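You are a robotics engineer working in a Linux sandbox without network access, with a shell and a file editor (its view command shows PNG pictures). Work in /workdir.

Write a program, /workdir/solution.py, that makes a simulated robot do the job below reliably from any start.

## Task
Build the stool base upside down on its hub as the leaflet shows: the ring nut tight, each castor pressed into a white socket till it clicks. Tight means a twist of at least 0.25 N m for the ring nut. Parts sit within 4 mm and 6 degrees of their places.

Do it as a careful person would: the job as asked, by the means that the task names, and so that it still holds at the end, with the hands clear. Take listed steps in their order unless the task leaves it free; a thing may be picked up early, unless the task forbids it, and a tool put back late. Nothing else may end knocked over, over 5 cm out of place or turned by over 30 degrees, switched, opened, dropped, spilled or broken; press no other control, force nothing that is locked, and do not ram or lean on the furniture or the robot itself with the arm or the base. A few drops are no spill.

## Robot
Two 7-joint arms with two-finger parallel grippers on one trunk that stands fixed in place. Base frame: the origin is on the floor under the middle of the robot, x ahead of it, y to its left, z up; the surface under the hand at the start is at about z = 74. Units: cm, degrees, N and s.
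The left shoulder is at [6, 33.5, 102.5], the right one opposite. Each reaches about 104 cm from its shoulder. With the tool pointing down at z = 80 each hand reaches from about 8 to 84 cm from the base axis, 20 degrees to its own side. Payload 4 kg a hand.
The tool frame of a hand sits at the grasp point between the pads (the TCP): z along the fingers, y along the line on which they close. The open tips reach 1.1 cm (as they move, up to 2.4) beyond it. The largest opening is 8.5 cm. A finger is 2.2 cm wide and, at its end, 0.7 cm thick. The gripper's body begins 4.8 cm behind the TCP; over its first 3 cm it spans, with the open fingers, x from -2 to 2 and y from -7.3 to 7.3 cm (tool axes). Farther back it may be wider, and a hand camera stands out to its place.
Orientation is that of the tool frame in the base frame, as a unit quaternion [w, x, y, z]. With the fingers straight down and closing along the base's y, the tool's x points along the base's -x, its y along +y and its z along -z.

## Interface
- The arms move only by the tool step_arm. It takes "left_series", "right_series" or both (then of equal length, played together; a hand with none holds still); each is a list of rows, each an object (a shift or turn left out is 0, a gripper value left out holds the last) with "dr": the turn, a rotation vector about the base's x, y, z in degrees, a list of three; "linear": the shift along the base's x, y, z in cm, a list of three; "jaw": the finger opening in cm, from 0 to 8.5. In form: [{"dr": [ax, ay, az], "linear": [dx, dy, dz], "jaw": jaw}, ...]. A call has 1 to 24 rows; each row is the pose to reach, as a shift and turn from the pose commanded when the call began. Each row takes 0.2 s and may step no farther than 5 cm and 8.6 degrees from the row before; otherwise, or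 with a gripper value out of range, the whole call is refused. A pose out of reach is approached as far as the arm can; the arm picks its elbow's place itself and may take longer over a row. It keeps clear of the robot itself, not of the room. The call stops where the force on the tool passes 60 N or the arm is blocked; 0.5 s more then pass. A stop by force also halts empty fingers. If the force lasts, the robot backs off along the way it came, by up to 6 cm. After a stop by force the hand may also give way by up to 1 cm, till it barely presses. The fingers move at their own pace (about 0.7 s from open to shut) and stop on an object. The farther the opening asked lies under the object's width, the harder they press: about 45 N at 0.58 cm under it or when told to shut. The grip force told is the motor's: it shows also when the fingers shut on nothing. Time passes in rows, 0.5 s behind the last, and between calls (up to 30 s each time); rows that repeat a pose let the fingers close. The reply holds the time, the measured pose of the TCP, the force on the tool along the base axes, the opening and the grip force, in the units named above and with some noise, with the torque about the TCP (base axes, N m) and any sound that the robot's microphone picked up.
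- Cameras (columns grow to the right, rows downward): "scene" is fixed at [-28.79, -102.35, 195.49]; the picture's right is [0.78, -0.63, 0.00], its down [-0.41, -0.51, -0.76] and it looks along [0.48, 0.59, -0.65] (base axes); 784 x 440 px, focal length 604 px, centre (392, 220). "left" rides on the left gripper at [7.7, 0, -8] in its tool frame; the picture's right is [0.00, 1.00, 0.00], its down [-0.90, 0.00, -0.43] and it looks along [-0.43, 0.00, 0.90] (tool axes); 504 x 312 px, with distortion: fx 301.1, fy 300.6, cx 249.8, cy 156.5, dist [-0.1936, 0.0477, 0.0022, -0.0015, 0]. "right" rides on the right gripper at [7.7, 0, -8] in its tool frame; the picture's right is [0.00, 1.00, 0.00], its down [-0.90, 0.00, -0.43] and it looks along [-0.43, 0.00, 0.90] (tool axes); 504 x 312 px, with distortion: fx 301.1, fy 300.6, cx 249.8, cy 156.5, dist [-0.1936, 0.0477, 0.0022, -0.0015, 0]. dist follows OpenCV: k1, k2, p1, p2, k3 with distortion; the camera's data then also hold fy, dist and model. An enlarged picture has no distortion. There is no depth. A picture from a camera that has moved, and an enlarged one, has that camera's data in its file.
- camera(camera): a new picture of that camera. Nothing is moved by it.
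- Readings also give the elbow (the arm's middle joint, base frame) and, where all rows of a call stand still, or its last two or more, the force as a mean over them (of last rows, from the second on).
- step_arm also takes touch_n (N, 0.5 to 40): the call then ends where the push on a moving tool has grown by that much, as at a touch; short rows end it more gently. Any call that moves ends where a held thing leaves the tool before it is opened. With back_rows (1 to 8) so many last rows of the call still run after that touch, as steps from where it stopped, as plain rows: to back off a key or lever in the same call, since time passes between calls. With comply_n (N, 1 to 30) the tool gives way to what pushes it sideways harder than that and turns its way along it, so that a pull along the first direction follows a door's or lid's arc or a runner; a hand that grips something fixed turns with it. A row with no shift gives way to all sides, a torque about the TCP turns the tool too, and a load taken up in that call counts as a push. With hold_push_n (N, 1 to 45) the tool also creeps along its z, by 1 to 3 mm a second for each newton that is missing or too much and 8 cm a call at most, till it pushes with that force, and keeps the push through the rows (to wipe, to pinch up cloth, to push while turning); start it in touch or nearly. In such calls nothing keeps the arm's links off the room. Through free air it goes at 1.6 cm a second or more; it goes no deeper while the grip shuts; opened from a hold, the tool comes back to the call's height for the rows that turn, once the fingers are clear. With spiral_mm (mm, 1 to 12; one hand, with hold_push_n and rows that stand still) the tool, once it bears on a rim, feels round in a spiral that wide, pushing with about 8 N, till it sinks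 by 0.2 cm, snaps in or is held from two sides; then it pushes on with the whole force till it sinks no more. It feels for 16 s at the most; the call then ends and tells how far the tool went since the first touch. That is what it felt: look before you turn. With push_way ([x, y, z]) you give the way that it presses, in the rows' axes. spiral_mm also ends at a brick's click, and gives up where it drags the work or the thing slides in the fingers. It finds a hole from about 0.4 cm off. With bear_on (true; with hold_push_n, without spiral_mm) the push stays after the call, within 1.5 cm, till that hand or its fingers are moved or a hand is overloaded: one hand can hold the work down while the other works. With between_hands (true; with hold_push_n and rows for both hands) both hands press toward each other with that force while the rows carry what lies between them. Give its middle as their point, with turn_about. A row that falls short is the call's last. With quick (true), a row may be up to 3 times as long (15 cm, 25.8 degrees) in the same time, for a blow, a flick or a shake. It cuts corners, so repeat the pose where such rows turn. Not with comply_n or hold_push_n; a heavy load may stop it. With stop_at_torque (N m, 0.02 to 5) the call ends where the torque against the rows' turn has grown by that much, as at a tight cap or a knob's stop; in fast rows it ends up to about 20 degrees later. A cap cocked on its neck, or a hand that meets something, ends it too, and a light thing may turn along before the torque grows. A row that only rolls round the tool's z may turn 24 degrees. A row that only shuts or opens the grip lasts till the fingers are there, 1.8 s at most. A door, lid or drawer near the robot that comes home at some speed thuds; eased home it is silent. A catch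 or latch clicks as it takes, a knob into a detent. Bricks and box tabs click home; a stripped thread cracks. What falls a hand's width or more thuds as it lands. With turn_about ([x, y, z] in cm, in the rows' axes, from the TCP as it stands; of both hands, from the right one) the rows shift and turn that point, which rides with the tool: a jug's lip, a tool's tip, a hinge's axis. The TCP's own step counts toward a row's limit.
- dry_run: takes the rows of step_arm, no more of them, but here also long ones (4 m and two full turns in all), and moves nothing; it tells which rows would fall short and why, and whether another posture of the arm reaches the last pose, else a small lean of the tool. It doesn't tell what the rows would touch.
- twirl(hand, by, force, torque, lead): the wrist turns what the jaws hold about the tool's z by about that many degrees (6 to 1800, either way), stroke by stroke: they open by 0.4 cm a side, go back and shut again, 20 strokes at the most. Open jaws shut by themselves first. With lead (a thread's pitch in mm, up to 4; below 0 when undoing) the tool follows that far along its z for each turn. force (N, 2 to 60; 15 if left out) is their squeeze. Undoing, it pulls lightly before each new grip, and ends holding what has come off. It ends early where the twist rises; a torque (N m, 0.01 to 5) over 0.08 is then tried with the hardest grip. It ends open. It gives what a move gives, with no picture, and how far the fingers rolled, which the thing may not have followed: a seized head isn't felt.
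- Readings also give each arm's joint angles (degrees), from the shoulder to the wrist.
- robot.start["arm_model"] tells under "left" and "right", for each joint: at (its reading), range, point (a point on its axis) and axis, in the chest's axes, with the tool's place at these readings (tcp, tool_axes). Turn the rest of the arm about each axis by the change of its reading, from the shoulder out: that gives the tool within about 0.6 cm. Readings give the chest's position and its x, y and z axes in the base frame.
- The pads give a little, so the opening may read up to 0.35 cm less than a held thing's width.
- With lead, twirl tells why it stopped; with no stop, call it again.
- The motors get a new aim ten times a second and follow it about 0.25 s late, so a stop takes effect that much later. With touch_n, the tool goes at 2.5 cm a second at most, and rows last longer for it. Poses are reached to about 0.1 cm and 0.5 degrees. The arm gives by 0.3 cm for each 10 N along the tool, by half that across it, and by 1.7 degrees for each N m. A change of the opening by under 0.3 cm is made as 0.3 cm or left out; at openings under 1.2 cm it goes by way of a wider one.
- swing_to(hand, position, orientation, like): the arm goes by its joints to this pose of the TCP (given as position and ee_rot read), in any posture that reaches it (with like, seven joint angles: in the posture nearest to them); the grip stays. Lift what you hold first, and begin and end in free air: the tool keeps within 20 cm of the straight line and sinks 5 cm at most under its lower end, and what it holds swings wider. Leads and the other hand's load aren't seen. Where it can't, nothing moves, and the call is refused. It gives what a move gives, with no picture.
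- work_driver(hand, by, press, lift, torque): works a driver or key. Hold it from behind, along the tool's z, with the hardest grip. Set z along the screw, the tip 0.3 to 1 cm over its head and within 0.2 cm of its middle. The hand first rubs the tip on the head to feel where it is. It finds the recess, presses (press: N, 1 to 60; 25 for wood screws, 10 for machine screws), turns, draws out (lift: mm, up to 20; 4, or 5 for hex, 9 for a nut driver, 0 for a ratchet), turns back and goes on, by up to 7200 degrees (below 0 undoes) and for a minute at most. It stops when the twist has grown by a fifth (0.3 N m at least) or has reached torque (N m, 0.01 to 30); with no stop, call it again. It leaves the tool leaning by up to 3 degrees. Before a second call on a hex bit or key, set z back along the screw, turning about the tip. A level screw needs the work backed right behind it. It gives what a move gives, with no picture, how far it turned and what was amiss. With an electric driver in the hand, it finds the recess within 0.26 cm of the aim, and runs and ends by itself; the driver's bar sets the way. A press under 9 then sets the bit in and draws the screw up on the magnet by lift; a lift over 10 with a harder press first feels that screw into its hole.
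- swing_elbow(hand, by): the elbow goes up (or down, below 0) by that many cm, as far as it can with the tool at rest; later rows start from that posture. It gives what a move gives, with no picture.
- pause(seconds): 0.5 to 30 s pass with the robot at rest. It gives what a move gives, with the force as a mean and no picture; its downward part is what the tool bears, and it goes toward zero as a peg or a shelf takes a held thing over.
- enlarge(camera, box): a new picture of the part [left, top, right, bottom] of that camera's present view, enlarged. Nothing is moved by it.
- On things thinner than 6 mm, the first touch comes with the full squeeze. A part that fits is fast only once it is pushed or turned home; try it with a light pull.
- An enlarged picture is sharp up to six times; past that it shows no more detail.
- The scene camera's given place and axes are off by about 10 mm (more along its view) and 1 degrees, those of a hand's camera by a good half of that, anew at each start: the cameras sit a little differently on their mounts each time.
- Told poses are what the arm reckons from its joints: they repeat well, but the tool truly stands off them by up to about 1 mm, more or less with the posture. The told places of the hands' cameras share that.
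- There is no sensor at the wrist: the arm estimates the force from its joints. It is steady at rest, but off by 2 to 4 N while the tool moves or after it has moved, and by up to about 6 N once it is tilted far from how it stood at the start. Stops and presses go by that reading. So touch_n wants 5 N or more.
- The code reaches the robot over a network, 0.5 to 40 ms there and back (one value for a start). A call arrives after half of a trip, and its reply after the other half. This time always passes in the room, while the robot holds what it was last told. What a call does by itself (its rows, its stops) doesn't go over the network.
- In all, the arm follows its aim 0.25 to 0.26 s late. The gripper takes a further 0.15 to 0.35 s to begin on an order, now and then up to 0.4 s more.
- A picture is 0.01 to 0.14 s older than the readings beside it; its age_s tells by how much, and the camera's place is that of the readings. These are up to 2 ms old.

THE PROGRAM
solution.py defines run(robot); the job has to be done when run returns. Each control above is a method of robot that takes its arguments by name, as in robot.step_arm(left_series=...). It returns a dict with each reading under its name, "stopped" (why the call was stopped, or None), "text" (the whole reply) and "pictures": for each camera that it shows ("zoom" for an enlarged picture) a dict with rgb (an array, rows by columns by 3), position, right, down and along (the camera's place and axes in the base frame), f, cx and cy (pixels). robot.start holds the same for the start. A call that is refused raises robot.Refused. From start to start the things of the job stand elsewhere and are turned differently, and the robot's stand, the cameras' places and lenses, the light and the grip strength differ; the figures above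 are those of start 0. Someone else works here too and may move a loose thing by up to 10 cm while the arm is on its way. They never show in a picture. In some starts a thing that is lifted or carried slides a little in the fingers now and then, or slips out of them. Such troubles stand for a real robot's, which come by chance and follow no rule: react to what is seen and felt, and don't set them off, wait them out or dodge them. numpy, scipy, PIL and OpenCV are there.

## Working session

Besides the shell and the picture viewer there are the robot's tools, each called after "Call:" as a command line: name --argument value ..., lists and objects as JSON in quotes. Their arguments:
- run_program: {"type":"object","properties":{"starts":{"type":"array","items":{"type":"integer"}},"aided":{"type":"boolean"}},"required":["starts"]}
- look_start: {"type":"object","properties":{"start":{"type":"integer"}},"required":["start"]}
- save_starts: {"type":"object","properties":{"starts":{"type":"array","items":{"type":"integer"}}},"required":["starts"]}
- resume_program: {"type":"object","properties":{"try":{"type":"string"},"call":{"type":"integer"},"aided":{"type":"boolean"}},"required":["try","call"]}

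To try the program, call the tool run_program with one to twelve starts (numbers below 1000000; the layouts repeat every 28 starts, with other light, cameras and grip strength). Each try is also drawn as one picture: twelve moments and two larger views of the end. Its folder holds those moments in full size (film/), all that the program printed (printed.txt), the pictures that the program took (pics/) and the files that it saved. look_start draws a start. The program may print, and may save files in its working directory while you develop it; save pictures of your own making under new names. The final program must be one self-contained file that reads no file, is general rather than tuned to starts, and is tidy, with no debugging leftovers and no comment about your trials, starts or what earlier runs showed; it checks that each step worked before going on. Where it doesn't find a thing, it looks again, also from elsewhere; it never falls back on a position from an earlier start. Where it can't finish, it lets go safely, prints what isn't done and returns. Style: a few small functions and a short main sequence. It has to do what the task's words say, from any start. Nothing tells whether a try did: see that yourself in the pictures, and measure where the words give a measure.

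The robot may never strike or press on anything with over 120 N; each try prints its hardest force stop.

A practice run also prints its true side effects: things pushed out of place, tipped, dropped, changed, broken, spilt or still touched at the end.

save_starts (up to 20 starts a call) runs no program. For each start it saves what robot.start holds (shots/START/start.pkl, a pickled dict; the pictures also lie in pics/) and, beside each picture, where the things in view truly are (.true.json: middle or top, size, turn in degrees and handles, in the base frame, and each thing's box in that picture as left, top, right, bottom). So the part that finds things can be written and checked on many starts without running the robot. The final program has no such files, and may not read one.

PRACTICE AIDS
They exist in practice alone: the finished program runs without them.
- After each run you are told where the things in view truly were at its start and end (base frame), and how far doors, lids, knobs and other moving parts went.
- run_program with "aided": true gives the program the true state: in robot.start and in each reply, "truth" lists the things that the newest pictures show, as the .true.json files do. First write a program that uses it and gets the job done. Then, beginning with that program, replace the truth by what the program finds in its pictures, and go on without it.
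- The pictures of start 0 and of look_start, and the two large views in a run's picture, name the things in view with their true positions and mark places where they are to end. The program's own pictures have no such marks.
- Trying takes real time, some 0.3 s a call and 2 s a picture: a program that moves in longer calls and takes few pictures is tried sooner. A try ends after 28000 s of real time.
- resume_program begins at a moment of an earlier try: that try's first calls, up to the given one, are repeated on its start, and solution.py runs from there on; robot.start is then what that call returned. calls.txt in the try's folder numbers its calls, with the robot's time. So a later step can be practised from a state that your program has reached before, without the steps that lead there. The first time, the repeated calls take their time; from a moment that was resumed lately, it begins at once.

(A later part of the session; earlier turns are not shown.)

View /workdir/runs/043_start145/film.png

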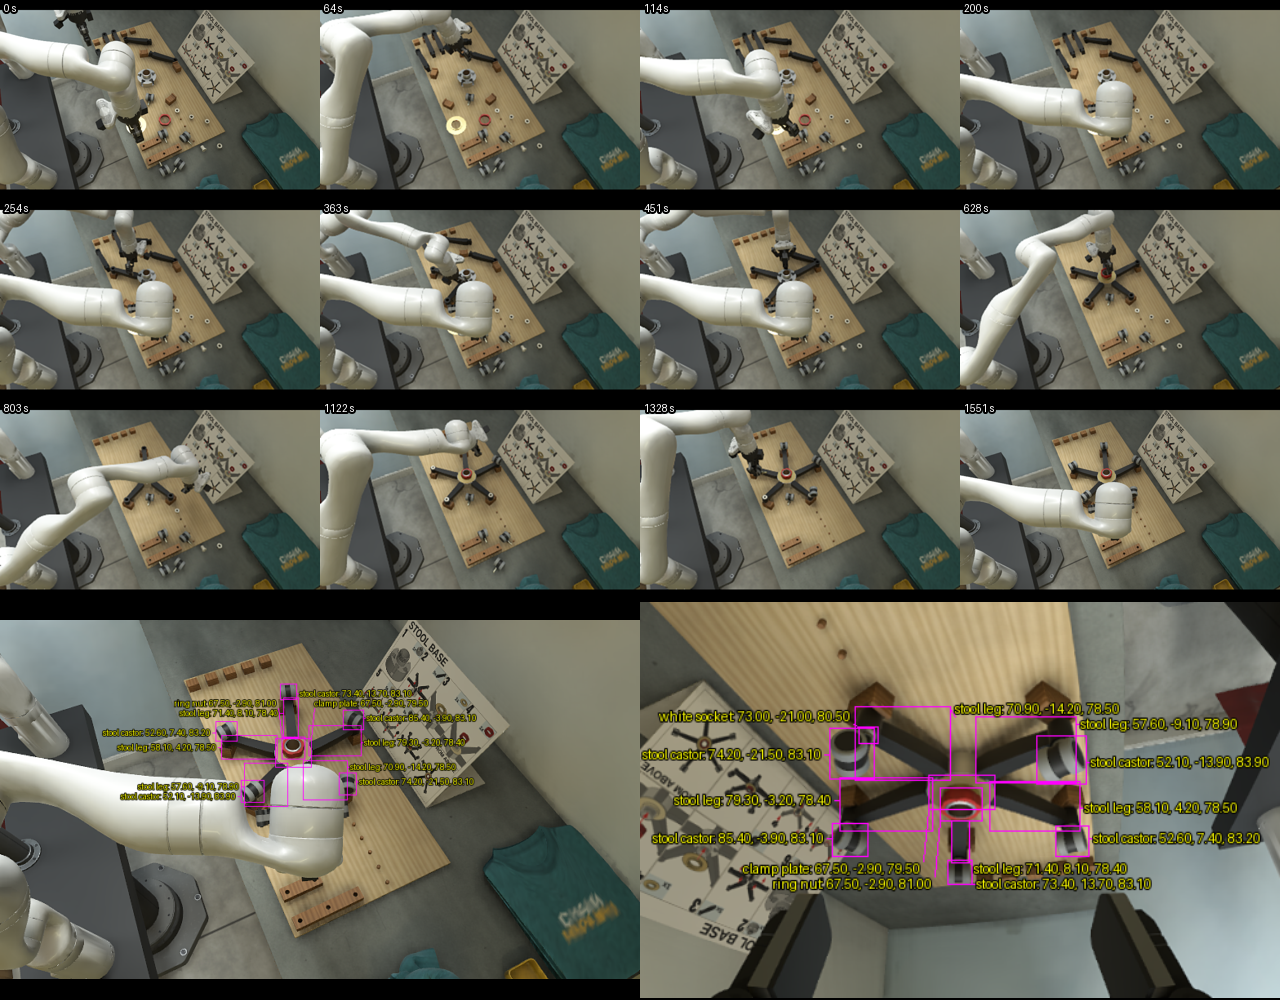

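```bash
cd /workdir; cat src/60_bench.py
```

```text
# ---------------------------------------------------------------- the bench and what lies on it

class Part:
    def __init__(self, kind, shape, T):
        self.kind, self.shape, self.pose = kind, shape, T
        self.in_hand, self.handled, self.fitted = None, False, False

    @property
    def middle(self):
        return put(self.pose, self.shape.middle)

    def sits_at(self, T, within=0.4):
        return norm((self.pose - T)[:3, 3]) < within and angle(self.pose[:3, 2], T[:3, 2]) < 5


Plan = namedtuple("Plan", "cost hand part grip goal")
APART = pose(-10 * Z)           # where a hand stands off a part that is passed on
MEETINGS = (pose(lattice((52, -10, 96), (64, 20, 96), 10))[:, None] @ spin(Z, [0, -20, 20])).reshape(-1, 4, 4)
HINDRANCE, TIGHT = 25, 0.08     # the cost of moving a part out of the way; the least room for the fingers


class Bench:
    def __init__(self, robot):
        self.hands = [Hand(robot, "left"), Hand(robot, "right")]
        self.parts, self.fixed = [], []
        self.hub = self.hub_part = None
        self.ghosts = []        # parts that weren't what or where they seemed
        self.setbacks = 0       # how often the present step has failed; with each the choice of grips varies more

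    def other(self, hand):
        return self.hands[hand is self.hands[0]]

    def loose(self, *kinds):
        return [part for part in self.parts if part.kind in (kinds or KINDS) and not part.fitted and part.in_hand is None]

    def fitted(self, kind):
        return [part for part in self.parts if part.kind is kind and part.fitted]

    def forget(self, part):
        self.parts.remove(part)
        self.ghosts.append(part)

    def vacancies(self, kind):
        """The empty seats of a kind, as (the part that bears it, the pose on that), the farthest first."""
        bases = self.fitted(kind.base) if kind.base else [self.hub_part]
        return [(base, seat) for base in sorted(bases, key=lambda base: -base.middle[0]) for seat in kind.seats
                if all(norm((part.pose - base.pose @ seat)[:3, 3]) > 2 for part in self.fitted(kind))]

    def things(self, *but):
        """All that stands or lies on the bench, as (shape, pose)."""
        things = self.fixed + [(part.shape, part.pose) for part in self.parts if part.in_hand is None]
        return [(shape, T) for shape, T in things if all(T is not part.pose for part in but)]

    @property
    def bounds(self):
        """What surrounds the board, pushed back a little where loose parts are seen to lie within it."""
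        if self.hub is None:
            return []
        points = np.vstack([0 * X, *(put(inv(self.hub) @ part.pose, part.shape.corners) for part in self.loose())])
        return [(shape, self.hub @ pose(np.clip(-shape.distance(points).min(), 0, 3.5) * unit(shape.middle * (1, 1, 0))))
                for shape in SURROUNDINGS]

    def obstacles(self, hand, *but):
        return self.things(*but) + self.bounds + [(ELBOW_ROOM, self.other(hand).post)]

    def park(self, hand):
        if norm(hand.pose - hand.post) > 1:
            hand.travel(hand.post, self.things() + self.bounds)
        if not hand.held:
            hand.jaw(8.5)

    def go(self, hand, T, sink=0.0):
        """Send the other hand to its post, and this one to a pose."""
        self.park(self.other(hand))
        hand.travel(T, self.obstacles(hand), sink)

    def face(self, hand, point, distance, heading, slant):
        """Turn an empty hand's camera on a point; a heading above 0 looks outward on the hand's own side."""
        self.go(hand, hand.viewpoint(point, distance, heading * hand.side, slant, self.obstacles(hand)))
        hand.jaw(8.5)
        return hand

    # ------------------------------------------------------------ looking

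    def find_hub(self):
        for hand, x, y in ((0, 64, 3), (1, 64, -8), (0, 62, 20), (1, 62, -22)):
            view = self.face(self.hands[hand], np.array([x, y, SURFACE]), 44, 180, 5).look()
            T, support = hub_near(view, (45, -35, SURFACE - TABLE - 0.9), (90, 35, SURFACE - TABLE + 1), np.arange(-36, 36, 8))
            if support > 0.55:
                return self.set_hub(pose(T[:3, 3], turn_between(pose(), T) * Z))
        raise Trouble("the hub wasn't found")

    def set_hub(self, hub):
        self.hub, self.hub_part = hub, Part(None, HUB, hub)
        self.fixed = [(shape, hub @ T) for shape, T in JIG] + [(HUB, hub)]

    def calibrate(self):
        """Calibrate both cameras on the hub, and choose the posts from which they watch it."""
        at, sightings = self.hub[:3, 3], []
        for hand, (heading, slant) in product(self.hands, ((-200, 8), (-100, 22), (-25, 42))):
            view = self.face(hand, at, 28, heading, slant).look()
            T, support = hub_near(view, at - 1.8, at + 1.9, turn_between(pose(), self.hub)[2:])
            sightings += [(view, T)] * (support > 0.66)
        if any(sum(view.hand is hand for view, _ in sightings) < 2 for hand in self.hands):
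            raise Trouble("the hub wasn't seen well enough")
        self.set_hub(calibrate(self.hub, sightings))
        for hand in self.hands:
            hand.post = hand.viewpoint(at + 2 * Z, 57, -72 * hand.side, 56, self.bounds)

    def survey(self):
        """Find the hub and the parts."""
        self.find_hub()
        self.calibrate()
        at = self.hub[:3, 3]
        views = [self.face(hand, at + (x, y * hand.side, -3), 42, heading, slant).look() for hand in self.hands[::-1]
                 for x, y, heading, slant in ((-5, 32, -25, 30), (-2, 36, 70, 30), (-1, 42, 180, 5), (-1, 17, 180, 5))]
        for kind in KINDS:
            self.spot(kind, views, at + (-25, -62, 0), at + (24, 55, TABLE + kind.rise))
        for hand in self.hands[::-1]:
            self.park(hand)
        for hand in self.hands:
            view = hand.look(at, 7)
            hand.drift = aligned(view, HUB, self.hub, self.things(self.hub_part), 0.3).told @ inv(view.told)

    def spot(self, kind, views, low, high):
        """Add the missing parts of a kind that the views show in a region; doubtful finds give way to clearer ones."""
        missing, things, finds = kind.count - sum(part.kind is kind for part in self.parts), self.things(), []
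        for T, support in islice(search(kind, views, low, high, things, self.hub), 2 * missing + 8 if missing else 0):
            part = Part(kind, kind.shape, tidied(kind, T))
            support -= kind.least + 0.05 * sum(ghost.kind is kind and norm(ghost.middle - part.middle) < 2 for ghost in self.ghosts)
            x, y, z = put(inv(self.hub), part.middle)
            if support > 0 and (np.hypot(x, y) > 5 or z > 0):       # a slot of the hub may pass for a socket
                finds.append((support, part))
                things.append((kind.shape, T))
            if sum(support > 0.07 for support, _ in finds) == missing:
                break
        self.parts += [part for _, part in sorted(finds, key=lambda find: -find[0])[:missing]]

    def look_round(self, point):
        """Look afresh at what lies round a point; parts that have found their seats by themselves count as fitted."""
        spot = np.r_[point[:2], self.hub[2, 3] + BOARD]
        hand = self.hands[int(spot[1] < self.hub[1, 3] / 2)]
        views = [self.face(hand, spot, 38, heading, slant).look() for heading, slant in ((-30, 30), (60, 30), (180, 5))]
        for part in [part for part in self.loose() if norm(part.middle - spot) < 15]:
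            if not self.inspect(part, views, 0.45):
                self.forget(part)
            elif part.kind is CASTOR:
                part.pose = with_stem(part.pose, views, self.things(part))
        for kind in KINDS:
            self.spot(kind, views, spot - (19, 19, 0), spot + (19, 19, 7.5))
        for part in self.loose(LEG, PLATE, SOCKET):
            part.fitted = any(part.sits_at(base.pose @ seat, 0.6) for base, seat in self.vacancies(part.kind))

    def uncover(self, kind):
        """Move aside the castors that may hide a part of a kind, first those whose stems are propped up; yields where they lay."""
        covers = [part for part in self.loose(CASTOR) if not part.handled and kind.shape.radius < part.shape.radius]
        for part in sorted(covers, key=lambda part: -clearance(put(part.pose, STEM_LINE), self.things(part)).min()):
            place = part.middle
            for _ in range(3):
                if part in self.loose() and not part.handled:
                    self.set_aside(part)
            yield place

    def look_for(self, kind, near):
        """Look round a place, farther and farther from it, and at last under other parts, till a further part of a kind is found."""
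        spots = put(self.hub, lattice((-12, -48, BOARD), (12, 48, BOARD), 24))
        count = sum(part.kind is kind for part in self.parts)
        for spot in chain([near], spots[np.argsort(norm(spots - near, axis=1))], self.uncover(kind)):
            self.look_round(spot)
            if sum(part.kind is kind for part in self.parts) > count:
                return
        raise Trouble(f"a {kind.name} is missing")

    def sight(self, hand, point, radius):
        """Close views of a point from the working hand, and from the other one at its post."""
        near, far = hand.look(point, radius), self.other(hand).look(point, radius)
        far.screens += [*near.screens, (WRIST, hand.pose)]
        far.told = far.hand.drift @ far.told
        return [near, far]

    def inspect(self, part, views, least):
        """Bring a part's pose up to date; tells whether the views show it there."""
        starts = tidied(part.kind, part.pose) @ spin(Z, [0, -15, 15, 30] if part.kind is NUT else [0])
        T, support = best(track(part.shape, start, views, self.things(part), part.kind.trust) for start in starts)
        if support > least:
            part.pose = T
        return support > least

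    def register(self, base, views, part, T):
        """The views aligned on the base for a part at the pose T; the base's pose, unless it is the hub, is brought up to date."""
        things = self.things(base, part) + [(part.shape, T)]
        if base is not self.hub_part:
            seen, support = track(base.shape, base.pose, views, things, (0.3, 0.3, 0.12, 0.1, 0.1, 0.1))
            base.pose = seen if support > 0.4 else base.pose
        return [aligned(view, base.shape, base.pose, things, 0.15) for view in views]

    def in_fingers(self, hand, views):
        """Bring up to date how the held part, which may slide or turn, sits between the pads; tells whether the views show it."""
        part, things, trust = hand.held, self.things(), np.array([0.35, 0.15, 0.35, 1.5, 5, 1.5])
        T, pads = hand.pose @ part.in_hand, put(hand.pose, (tip_reach(hand.gap) - 0.6) * Z)
        fits = [track(part.shape, T, views, things, trust, hand.pose)]
        if fits[0][1] < 0.65:
            fits += [track(part.shape, turned_about(T, pads, turn * hand.pose[:3, 1]), views, things, trust * (2, 1, 2, 1, 1, 1), hand.pose)
                     for turn in (-40, -25, -12, 0, 12, 25, 40)]
        T, support = best(fits)
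        if support > 0.48:
            part.in_hand = inv(hand.pose) @ (with_stem(T, views, things) if part.kind is CASTOR else T)
        return support > 0.48

    # ------------------------------------------------------------ planning

    def in_the_way(self, points, margin, *but):
        return [part for part in self.loose() if part not in but and clearance(points, [(part.shape, part.pose)], margin + 0.1).min() < margin]

    def covers(self, part, T):
        """The loose parts that lie over a part at a pose."""
        return self.in_the_way(put(raised(T, np.arange(1, 5)), part.shape.skin), 0, part)

    def blockers(self, part, goal):
        return self.in_the_way(put(goal, part.shape.skin), 1, part)

    def hindrances(self, plan):
        """The loose parts that have to go before a plan can be carried out."""
        _, hand, part, grip, goal = plan
        points = np.vstack([hand.sweep(part.pose @ grip.pose, grip), hand.sweep(goal @ grip.held, grip)])
        return list(dict.fromkeys(self.covers(part, part.pose) + self.blockers(part, goal) + self.in_the_way(points, TIGHT, part)))

    def crowding(self, hand, part, T, grip):
        """The cost of the lack of room for a grip on a part, with the tool at a pose."""
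        points, hindrances = hand.sweep(T, grip), []
        room = clearance(points, self.obstacles(hand, part), 1.5).min()
        if room < TIGHT and (hindrances := self.in_the_way(points, TIGHT, part)):
            room = clearance(points, self.obstacles(hand, part, *hindrances), 1.5).min()
        return 0.6 / room - 0.4 + HINDRANCE * len(hindrances) if room >= TIGHT else np.inf

    def screening(self, hand, part, T, grip):
        """The cost of the tip of an upright castor's stem being hidden from the other hand's camera."""
        if part.kind is not CASTOR or T[2, 2] < 0.98:
            return 0
        eye = put(inv(T) @ self.other(hand).post, LENS[:3, 3])
        screens = ((WHEELS, pose()), (fingers(round(grip.width, 1)), inv(grip.held)), (WRIST, inv(grip.held)))
        return 8 * np.any([shape.hides(put(back, STEM_LINE[:4]), put(back, eye), 0.2) for shape, back in screens], axis=0).mean()

    def picks(self, part, start, grips):
        """The ways (cost, hand, grip) to take hold, with one of the grips, of a part that lies at a pose."""
        poses = start @ np.reshape([grip.pose for grip in grips], (-1, 4, 4))
        covered, found = HINDRANCE * len(self.covers(part, start)), []
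        for hand in self.hands:
            costs = hand.effort(poses) + 8 * poses[:, 2, 1] ** 2 + [grip.cost for grip in grips]
            costs, easy = costs + random.uniform(0, 1.5 * self.setbacks, len(grips)), 0
            for i in np.argsort(costs)[:250]:
                if costs[i] < np.inf and easy < 70 and (crowding := self.crowding(hand, part, poses[i], grips[i])) < np.inf:
                    found.append((costs[i] + crowding + covered, hand, grips[i]))
                    easy += crowding < HINDRANCE
        return found

    def plans(self, part, picks, goals, goal_costs=0):
        """Yields for each goal that a part can be brought to the easiest way to do so, the easiest goal first."""
        queue, met = [], set()
        for hand in self.hands:
            if own := [k for k, pick in enumerate(picks) if pick[1] is hand]:
                costs = hand.effort(goals @ np.array([picks[k][2].held for k in own])[:, None]) + goal_costs
                queue += [(picks[own[k]][0] + costs[k, g], own[k], g, False) for k, g in zip(*np.nonzero(costs < np.inf))]
        queue = sorted(queue)[:1500]
        while queue:
            cost, k, g, checked = heappop(queue)
            _, hand, grip = picks[k]
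            if g not in met and not checked:
                cost += self.crowding(hand, part, goals[g] @ grip.held, grip) + self.screening(hand, part, goals[g], grip)
                heappush(queue, (cost, k, g, True))
            elif g not in met and cost < np.inf:
                met.add(g)
                yield Plan(cost, hand, part, grip, goals[g])

    def plan(self, part, start, goals):
        costs = [HINDRANCE * len(self.blockers(part, goal)) for goal in goals]
        return next(self.plans(part, self.picks(part, start, [grip for grip in part.kind.grips if grip.firm]), goals, costs), None)

    def handiest(self, hand, goals, goal_costs=0):
        """The goal that the held part is most easily brought to as it is held, if any."""
        part, held = hand.held, inv(hand.held.in_hand)
        grip = Grip(held, held, hand.gap, hand.gap + PLAY, 0, True)
        plans = self.plans(part, [(0, hand, grip)], goals, goal_costs)
        return next((plan.goal for plan in plans if self.crowding(hand, part, plan.goal @ held, grip) < HINDRANCE), None)

    def free_places(self, part, in_hand, apart=10, margin=1.5):
        """Poses, with their costs, in which a part can be put down on the board clear of all else and of the stool.

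        At worst it is let go just as it hangs from an upright hand, as low as that can go."""
        anyhow = resting(part.shape, [pose(turn=turn_between(pose(), DOWN @ in_hand))], 30)
        anyhow = raised(anyhow, max(0.3 + tip_reach(1) - (anyhow[0] @ inv(in_hand))[2, 3], 0))
        stands, stand_costs = np.vstack([part.kind.stands, anyhow]), np.r_[part.kind.stand_costs, np.full(len(anyhow), 60)]
        taken = self.things(part)[1:] + self.bounds + [(LEG.shape, seat) for seat in self.hub @ SEATS]
        spots, chosen, poses, costs = put(self.hub, lattice((-15, -39, BOARD), (12, 40, BOARD), 3)), [], [], []
        far = norm(spots - put(self.hub, (-14, 0, 0)), axis=1) + 6 * (9 - clearance(spots, taken, 9))
        for spot in spots[np.argsort(far)]:
            if len(chosen) * apart < 50 and all(norm(spot - other) > apart for other in chosen):
                points = put(pose(spot) @ stands, part.shape.skin[::3])
                inside = (abs(put(inv(self.hub), points)[..., :2] - (1.3, 0)) < (20, 44)).all((1, 2))
                if (free := inside & (clearance(points, taken).min(1) > margin)).any():
                    chosen.append(spot)
                    poses.extend(pose(spot) @ stands[free])
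                    costs.extend(stand_costs[free])
        return np.reshape(poses, (-1, 4, 4)), np.array(costs)

    def place_for(self, hand):
        """A pose in which to put the held part down, with as much room as can be had."""
        for apart, margin in ((10, 1.5), (0.2, 0.8), (0.2, -1)):
            if (goal := self.handiest(hand, *self.free_places(hand.held, hand.held.in_hand, apart, margin))) is not None:
                return goal
        raise Trouble(f"there is no place for the {hand.held.kind.name}")

    def meeting(self, hand, part, grip, second):
        """The cost, and the part's pose in the air, for passing it from a hand with one grip to the other with a second."""
        a, b, other = grip.held[:3, 2], second.held[:3, 2], self.other(hand)
        giver = [(fingers(round(grip.opening, 1)), grip.held), (WRIST, grip.held)]
        taker = put(second.held @ pose(np.outer([0, -4, -8], Z)), hand_points(second.opening + 2))
        if not 70 < angle(a, b) < 110 or clearance(taker, giver).min() < 1.5:
            return np.inf, None
        across, up = hand.side * unit(b - a), -unit(a + b)
        poses = MEETINGS @ inv(frame(part.shape.middle, [np.cross(across, up), across, up]))
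        costs = sum(hand.effort(poses @ grip.held @ off) + other.effort(poses @ second.held @ off) for off in (pose(), APART))
        return costs.min() + second.cost, poses[costs.argmin()]

    def relay(self, parts, goals):
        """For an overturned leg, which no hand can right by itself: the plans of the hand that lifts it and of the one that takes it."""
        for leg in [part for part in parts if part.kind is LEG and part.pose[2, 2] < 0.6]:
            for cost, hand, grip in sorted(self.picks(leg, leg.pose, LEG.grips), key=lambda pick: pick[0])[:30]:
                seconds = [(self.meeting(hand, leg, grip, second)[0], self.other(hand), second) for second in LEG.grips if second.firm and second.cost < 3]
                plan = next(self.plans(leg, seconds, goals), None)
                if plan and cost + plan.cost < HINDRANCE:
                    return Plan(cost, hand, leg, grip, self.meeting(hand, leg, grip, plan.grip)[1]), plan

    # ------------------------------------------------------------ handling

    def take(self, hand, part, grip):
        """Shut the fingers on a part, and make sure that it comes up with them."""
        T = part.pose @ grip.pose
        hand.jaw(grip.opening)
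        hand.reach(raised(T, 3.5), 0.15)
        hand.move(T, 0.5, touch_n=12)
        if norm((hand.pose - T)[:3, 3]) > 0.4:
            raise Trouble(f"the fingers met something over the {part.kind.name}")
        hand.jaw(0)
        for height in (0, 2):
            hand.reach(raised(T, height), 1, pace=0.7)
            if abs(hand.gap - grip.width) > (0.35 if grip.firm and grip.opening < grip.width + PLAY + 0.1 else 0.9):
                if hand.gap < 1:
                    self.forget(part)
                hand.move(T, 0.3, touch_n=10)
                hand.jaw(grip.opening)
                raise Trouble(f"the {part.kind.name} wasn't caught")
        hand.held, hand.clicked, part.in_hand = part, False, inv(grip.held)
        hand.reach(raised(T, HOVER), pace=1)

    def keep_off_edge(self, hand):
        """Near the table's edge, raise a load on a slant toward the middle of the board, as far as there is room."""
        for inward in np.arange(min(self.hub[0, 3] - 6 - hand.pose[0, 3], 15), 2, -4):
            T = hand.above(pose(inward * X) @ hand.pose)
            path = pose(np.linspace(0 * X, (T - hand.pose)[:3, 3], 12)) @ hand.pose
            if hand.posture(T[None])[1] > 5 and clearance(put(path, hand.points()), self.obstacles(hand)).min() > 1.5:
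                if stopped := hand.move(T):
                    raise Trouble(f"the {hand.name} hand was stopped: {stopped}")
                return

    def grab(self, plan):
        """Pick a part up as planned, unless a close look shows that it lies otherwise."""
        _, hand, part, grip, _ = plan
        expected = part.pose
        self.go(hand, raised(part.pose @ grip.pose, HOVER), HOVER)
        hand.jaw(8.5)
        views = self.sight(hand, part.middle, part.shape.radius + 1)
        if not self.inspect(part, views[:1], 0.53):
            self.forget(part)
            self.look_for(part.kind, part.middle)
            return False
        if part.kind is CASTOR:
            part.pose = with_stem(part.pose, views, self.things(part))
        T = part.pose @ grip.pose
        room, slack = clearance(hand.sweep(T, grip), self.things(part)).min(), hand.posture(raised(T[None], HOVER), HOVER)[1]
        if norm(turn_between(expected, part.pose)) > 12 or room < 0 or slack < 0:
            return False
        self.take(hand, part, grip)
        self.keep_off_edge(hand)
        return True

    def let_go(self, hand):
        part, hand.held = hand.held, None
        part.pose, part.in_hand, part.handled = hand.pose @ part.in_hand, None, True
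        hand.jaw(hand.gap + PLAY)

    def put_down(self, hand, goal):
        """Lay the held part down at a goal or, if it proves to sit otherwise in the fingers, at any free place."""
        part, expected = hand.held, hand.held.in_hand
        self.go(hand, raised(goal @ inv(expected), 4), 4)
        self.in_fingers(hand, self.sight(hand, put(hand.pose @ expected, part.shape.middle), part.shape.radius + 1.5))
        if norm(turn_between(expected, part.in_hand)) > 12:
            goal = self.place_for(hand)
            self.go(hand, raised(goal @ inv(part.in_hand), 4), 4)
        hand.move(raised(goal @ inv(part.in_hand), -0.1), 0.3, touch_n=10)
        self.let_go(hand)
        hand.reach(raised(hand.pose, HOVER))

    def pass_on(self, giver, taker):
        """Pick a part up and pass it from one hand to the other as their plans say, unless it proves to lie otherwise."""
        (_, hand, part, grip, T), (_, other, _, second, _) = giver, taker
        if not self.grab(giver):
            return False
        self.go(hand, T @ grip.held @ APART)
        other.travel(T @ second.held @ APART, self.things() + self.bounds + [(part.shape, hand.pose @ part.in_hand), (WRIST, hand.pose)])
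        hand.reach(T @ grip.held, pace=2)
        try:
            if not self.in_fingers(hand, self.sight(hand, put(T, part.shape.middle), part.shape.radius + 2)):
                raise Trouble(f"the {part.kind.name} can't be made out in the fingers")
            T = hand.pose @ part.in_hand @ second.held
            other.jaw(second.opening + 2)
            other.reach(T @ pose(-5 * Z), pace=2)
            other.reach(T, 0.2, pace=0.5, touch_n=12)
            other.jaw(0)
            if abs(other.gap - second.width) > 0.6:
                other.jaw(second.opening)
                raise Trouble(f"the {part.kind.name} wasn't passed on")
            self.let_go(hand)
            other.held, other.clicked, part.in_hand = part, False, inv(second.held)
        finally:
            for each in sorted(self.hands, key=lambda each: each.held is part):
                each.reach(each.pose @ APART, pace=2)
        return True

    def set_aside(self, part, goals=None, depth=2):
        """Move a part, or what hinders that, to a free place, if it may be to one from which it is easily brought to a goal."""
        def total(plan):
            onward = goals is not None and self.plan(part, plan.goal, goals)
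            return plan.cost + (onward.cost if onward else 50)
        picks = self.picks(part, part.pose, part.kind.grips) or self.picks(part, part.pose, list(rough_grips(part.shape, part.pose)))
        if not picks:
            return False
        places, costs = self.free_places(part, inv(min(picks, key=lambda pick: pick[0])[2].held))
        if relay := self.relay([part], places[costs == 0]):
            if self.pass_on(*relay):
                self.put_down(relay[1].hand, relay[1].goal)
            return True
        plans = islice(self.plans(part, picks, places, costs), 1 if goals is None else 24)
        if not (plan := min(plans, key=total, default=None)):
            return False
        if hindrances := self.hindrances(plan):
            return depth > 0 and any(self.set_aside(other, None, depth - 1) for other in hindrances)
        if self.grab(plan):
            self.put_down(plan.hand, plan.goal)
        return True

    def fetch(self, kind, goals):
        """Take up a part of a kind in a grip that suits one of the goals, first moving it or other parts as needed.

        What can't be gripped at all is taken to have been mistaken."""
        for _ in range(10):
            if not self.loose(kind):
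                self.look_for(kind, self.hub[:3, 3])
            parts = self.loose(kind)
            if relay := self.relay(parts, goals):
                if self.pass_on(*relay):
                    return relay[1]
                continue
            plan = min(filter(None, (self.plan(part, part.pose, goals) for part in parts)), key=lambda plan: plan.cost, default=None)
            hindrances = self.hindrances(plan) if plan else []
            movers = hindrances + [part for part in parts if not (plan and part.handled)]
            if plan and not hindrances:
                if self.grab(plan):
                    return plan
            elif not any(self.set_aside(part, goals if part in parts else None) for part in movers):
                for part in hindrances or parts:
                    self.forget(part)
                if not plan:
                    break
        raise Trouble(f"no {kind.name} could be picked up")

    def line_up(self, hand, base, seats, height):
        """Bring the held part to a height over one of its seats in the base's frame, going by both cameras; gives that seat."""
        part, seat = hand.held, None
        for _ in range(7):
            if fresh := seat is None:
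                if (goal := self.handiest(hand, base.pose @ seats)) is None:
                    raise Trouble(f"the {part.kind.name} can't be brought to its place as it is held")
                seat = inv(base.pose) @ goal
                self.go(hand, raised(base.pose @ seat @ inv(part.in_hand), height + 2.5), height + 2.5)
            expected, goal = hand.pose @ part.in_hand, base.pose @ seat
            views = self.sight(hand, (expected + goal)[:3, 3] / 2, min(part.shape.radius, 4.5) + 2 + 1.5 * fresh)
            if not self.in_fingers(hand, self.register(base, views, part, expected)):
                raise Trouble(f"the {part.kind.name} can't be made out in the fingers")
            T = hand.pose @ part.in_hand
            if norm(turn_between(expected, T)) > 12:
                seat = None
                continue
            if part.kind is not LEG:
                seat = seat @ spin(Z, turn_between(pose(), inv(goal) @ T)[2])
            goal = base.pose @ seat
            hand.reach(raised(goal @ inv(part.in_hand), height), 0.15)
            if not fresh and norm((T - goal)[:2, 3]) + norm(turn_between(T, goal)) / 10 < 0.3:
                return seat
        raise Trouble(f"the {part.kind.name} couldn't be lined up")

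    def release(self, hand):
        """Lift a hand off its work and put down what it still holds; gives the part that it has lost, if any."""
        hand.call("pause", seconds=1)
        if lost := hand.gap < 1 and hand.held:
            self.let_go(hand)
            self.parts.remove(lost)
        if hand.pose[2, 3] < TRAVEL_HEIGHT - 2:
            hand.move(raised(hand.pose, HOVER), 0.5, touch_n=20)
        if hand.held:
            self.put_down(hand, self.place_for(hand))
        return lost

    def recover(self):
        """After a trouble: empty the hands, and look afresh where they were at work and for what they have lost."""
        for hand in self.hands:
            place, at_work = hand.pose[:3, 3], hand.held or hand.pose[2, 3] < TRAVEL_HEIGHT
            if lost := self.release(hand):
                self.look_for(lost.kind, place)
            elif at_work:
                self.look_round(place)
```

```bash
cd /workdir; ls runs/043_start145/film; ls runs/043_start145/pics | wc -l; head -30 runs/043_start145/calls.txt | cut -c1-220; wc -l runs/043_start145/calls.txt
```

```text
00_0s.png
01_64s.png
02_114s.png
03_200s.png
04_254s.png
05_363s.png
06_451s.png
07_628s.png
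08_803s.png
09_1122s.png
10_1328s.png
11_1551s.png
1046
1 3.3 s swing_to
2 12.8 s swing_to
3 13.9 s pause
4 13.9 s enlarge
5 13.9 s enlarge
6 13.9 s enlarge
7 14.0 s enlarge
8 17.1 s swing_to
9 18.1 s pause
10 18.1 s enlarge
11 18.1 s enlarge
12 18.2 s enlarge
13 18.2 s enlarge
14 24.2 s swing_to
15 24.9 s step_arm
16 25.9 s pause
17 25.9 s enlarge
18 25.9 s enlarge
19 26.0 s enlarge
20 26.0 s enlarge
21 27.6 s step_arm
22 41.2 s swing_to
23 42.2 s pause
24 42.2 s enlarge
25 42.2 s enlarge
26 42.3 s enlarge
27 42.3 s enlarge
28 57.8 s swing_to
29 64.4 s swing_to
30 65.5 s pause
1141 runs/043_start145/calls.txt
```

```bash
cd /workdir; ls runs/043_start145/pics | head -20; ls runs/043_start145/pics | tail -5; awk '{print $1,$2,$4}' runs/043_start145/calls.txt | awk '{printf "%s:%s:%s  ", $1,$2,substr($3,1,4)} NR%10==0{print ""}' | sed -n 10,56p
```

```text
000_left.json
000_left.png
000_right.json
000_right.png
000_scene.json
000_scene.png
005_zoom.json
005_zoom.png
006_zoom.json
006_zoom.png
007_zoom.json
007_zoom.png
008_zoom.json
008_zoom.png
012_zoom.json
012_zoom.png
013_zoom.json
013_zoom.png
014_zoom.json
014_zoom.png
997_zoom.png
998_zoom.json
998_zoom.png
999_zoom.json
999_zoom.png
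91:169.3:enla  92:169.4:enla  93:171.8:swin  94:172.8:paus  95:172.9:enla  96:172.9:enla  97:172.9:enla  98:172.9:enla  99:199.7:swin  100:200.7:paus  
101:200.8:enla  102:202.0:paus  103:202.0:enla  104:215.8:swin  105:216.9:step  106:218.0:paus  107:218.0:enla  108:218.0:enla  109:218.1:enla  110:218.1:enla  
111:219.2:paus  112:219.3:enla  113:221.9:step  114:222.7:step  115:224.8:step  116:226.4:step  117:227.5:step  118:229.0:step  119:230.2:step  120:234.8:swin  
121:236.0:step  122:237.1:paus  123:237.1:enla  124:237.1:enla  125:237.1:enla  126:237.2:enla  127:238.3:paus  128:238.3:enla  129:238.4:enla  130:238.4:enla  
131:238.4:enla  132:240.8:step  133:241.8:paus  134:241.8:enla  135:241.8:enla  136:241.8:enla  137:241.9:enla  138:243.0:paus  139:243.1:enla  140:248.2:step  
141:249.8:step  142:251.1:step  143:252.6:step  144:253.7:paus  145:253.7:enla  146:253.7:enla  147:253.7:enla  148:253.8:enla  149:254.9:paus  150:254.9:enla  
151:255.0:enla  152:255.0:enla  153:255.0:enla  154:260.4:step  155:265.7:swin  156:266.8:step  157:267.8:paus  158:267.9:enla  159:267.9:enla  160:267.9:enla  
161:267.9:enla  162:269.1:paus  163:269.1:enla  164:270.9:step  165:283.9:swin  166:284.9:paus  167:284.9:enla  168:284.9:enla  169:284.9:enla  170:285.0:enla  
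171:298.2:swin  172:299.3:paus  173:299.3:enla  174:299.3:enla  175:299.4:enla  176:299.4:enla  177:305.6:swin  178:306.6:paus  179:306.7:enla  180:306.7:enla  
181:306.7:enla  182:306.8:enla  183:319.9:swin  184:321.0:step  185:322.1:paus  186:322.1:enla  187:322.1:enla  188:322.1:enla  189:322.2:enla  190:323.3:paus  
191:323.4:enla  192:323.4:enla  193:323.4:enla  194:323.4:enla  195:326.1:step  196:326.8:step  197:328.9:step  198:330.5:step  199:331.6:step  200:333.1:step  
201:334.8:step  202:344.7:swin  203:345.6:step  204:346.6:paus  205:346.7:enla  206:346.7:enla  207:346.7:enla  208:346.8:enla  209:347.9:paus  210:347.9:enla  
211:348.0:enla  212:348.0:enla  213:348.0:enla  214:350.6:step  215:351.6:paus  216:351.6:enla  217:351.6:enla  218:351.7:enla  219:351.7:enla  220:352.9:paus  
221:352.9:enla  222:358.3:step  223:360.0:step  224:361.3:step  225:363.1:step  226:364.2:paus  227:364.2:enla  228:364.2:enla  229:364.3:enla  230:364.3:enla  
231:365.5:paus  232:365.5:enla  233:365.5:enla  234:365.5:enla  235:365.6:enla  236:370.2:step  237:377.4:swin  238:378.5:step  239:379.5:paus  240:379.6:enla  
241:379.6:enla  242:379.6:enla  243:379.6:enla  244:380.8:paus  245:380.8:enla  246:383.0:step  247:383.8:step  248:385.9:step  249:387.5:step  250:388.6:step  
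251:390.1:step  252:391.5:step  253:396.3:swin  254:397.2:step  255:398.2:paus  256:398.2:enla  257:398.3:enla  258:398.3:enla  259:398.3:enla  260:399.5:paus  
261:399.5:enla  262:399.5:enla  263:399.6:enla  264:399.6:enla  265:401.9:step  266:402.6:step  267:403.3:step  268:404.4:paus  269:404.4:enla  270:404.4:enla  
271:404.4:enla  272:404.5:enla  273:405.6:paus  274:405.6:enla  275:411.0:step  276:412.1:step  277:413.4:step  278:414.7:step  279:415.8:paus  280:415.8:enla  
281:415.8:enla  282:415.8:enla  283:415.9:enla  284:417.0:paus  285:417.0:enla  286:417.1:enla  287:417.1:enla  288:417.1:enla  289:420.4:step  290:426.3:swin  
291:427.4:step  292:428.5:paus  293:428.5:enla  294:428.5:enla  295:428.5:enla  296:428.6:enla  297:429.8:paus  298:429.8:enla  299:431.8:step  300:432.6:step  
301:433.3:step  302:434.0:step  303:435.9:step  304:437.7:step  305:438.9:step  306:440.4:step  307:441.5:step  308:444.9:swin  309:446.1:step  310:447.2:paus  
311:447.2:enla  312:447.2:enla  313:447.2:enla  314:447.3:enla  315:448.4:paus  316:448.5:enla  317:448.5:enla  318:448.5:enla  319:448.5:enla  320:451.0:step  
321:452.0:paus  322:452.0:enla  323:452.1:enla  324:452.1:enla  325:452.1:enla  326:453.3:paus  327:453.3:enla  328:458.6:step  329:460.0:step  330:461.3:step  
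331:462.6:step  332:463.6:paus  333:463.6:enla  334:463.7:enla  335:463.7:enla  336:463.7:enla  337:464.9:paus  338:464.9:enla  339:464.9:enla  340:465.0:enla  
341:465.0:enla  342:468.2:step  343:480.4:swin  344:481.7:step  345:482.7:paus  346:482.8:enla  347:482.8:enla  348:482.8:enla  349:482.8:enla  350:484.0:paus  
351:484.0:enla  352:484.0:enla  353:484.1:enla  354:484.1:enla  355:486.2:step  356:486.9:step  357:487.6:step  358:489.6:step  359:491.2:step  360:492.3:step  
361:493.8:step  362:495.1:step  363:496.9:swin  364:497.8:step  365:498.8:paus  366:498.8:enla  367:498.9:enla  368:498.9:enla  369:498.9:enla  370:500.1:paus  
371:500.1:enla  372:500.1:enla  373:500.2:enla  374:500.2:enla  375:502.5:step  376:503.2:step  377:503.9:step  378:504.9:paus  379:504.9:enla  380:505.0:enla  
381:505.0:enla  382:505.0:enla  383:506.2:paus  384:506.2:enla  385:511.5:step  386:512.8:step  387:514.2:step  388:515.5:step  389:516.5:paus  390:516.5:enla  
391:516.6:enla  392:516.6:enla  393:516.6:enla  394:517.8:paus  395:517.8:enla  396:517.8:enla  397:517.9:enla  398:517.9:enla  399:523.1:step  400:526.0:swin  
401:534.3:swin  402:535.5:step  403:536.5:paus  404:536.5:enla  405:536.5:enla  406:536.6:enla  407:536.6:enla  408:537.8:paus  409:537.8:enla  410:539.6:step  
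411:540.3:step  412:542.4:step  413:544.2:step  414:545.4:step  415:546.9:step  416:548.2:step  417:550.9:swin  418:551.9:step  419:552.9:paus  420:552.9:enla  
421:552.9:enla  422:553.0:enla  423:553.0:enla  424:554.1:paus  425:554.2:enla  426:554.2:enla  427:554.2:enla  428:554.2:enla  429:556.5:step  430:557.2:step  
431:557.9:step  432:559.0:paus  433:559.0:enla  434:559.0:enla  435:559.0:enla  436:559.0:enla  437:560.2:paus  438:560.2:enla  439:565.2:step  440:566.3:step  
441:567.7:step  442:568.8:step  443:569.8:paus  444:569.8:enla  445:569.9:enla  446:569.9:enla  447:569.9:enla  448:571.1:paus  449:571.1:enla  450:571.1:enla  
451:571.2:enla  452:571.2:enla  453:574.8:step  454:579.1:swin  455:580.2:step  456:581.2:paus  457:581.3:enla  458:581.3:enla  459:581.3:enla  460:581.4:enla  
461:582.5:paus  462:582.5:enla  463:584.4:step  464:585.3:step  465:587.2:step  466:589.0:step  467:590.2:step  468:591.7:step  469:592.9:step  470:596.3:swin  
471:597.2:step  472:598.3:paus  473:598.3:enla  474:598.3:enla  475:598.3:enla  476:598.4:enla  477:599.5:paus  478:599.5:enla  479:601.2:step  480:602.2:paus  
481:602.2:enla  482:602.3:enla  483:602.3:enla  484:602.3:enla  485:603.5:paus  486:603.5:enla  487:606.7:step  488:608.0:step  489:609.3:step  490:610.5:step  
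491:611.5:paus  492:611.5:enla  493:611.5:enla  494:611.6:enla  495:611.6:enla  496:612.7:paus  497:612.8:enla  498:614.6:step  499:625.8:swin  500:626.7:step  
501:627.9:step  502:630.0:step  503:680.0:twir  504:724.0:twir  505:725.3:step  506:726.4:step  507:727.5:paus  508:727.5:enla  509:727.5:enla  510:727.5:enla  
511:727.6:enla  512:728.7:paus  513:728.7:enla  514:734.6:step  515:738.6:swin  516:739.8:step  517:740.8:paus  518:740.8:enla  519:740.8:enla  520:740.8:enla  
521:740.9:enla  522:742.0:paus  523:742.1:enla  524:743.8:step  525:744.6:step  526:746.6:step  527:747.7:step  528:748.8:step  529:750.3:step  530:751.5:step  
531:754.6:swin  532:755.5:step  533:756.6:paus  534:756.6:enla  535:756.6:enla  536:756.6:enla  537:756.7:enla  538:757.9:paus  539:757.9:enla  540:759.7:step  
541:760.4:step  542:761.1:step  543:762.1:paus  544:762.2:enla  545:762.2:enla  546:762.2:enla  547:762.2:enla  548:763.4:paus  549:763.4:enla  550:766.8:step  
551:767.9:step  552:769.2:step  553:770.5:step  554:771.5:paus  555:771.6:enla  556:771.6:enla  557:771.6:enla  558:771.7:enla  559:772.8:paus  560:772.8:enla  
```

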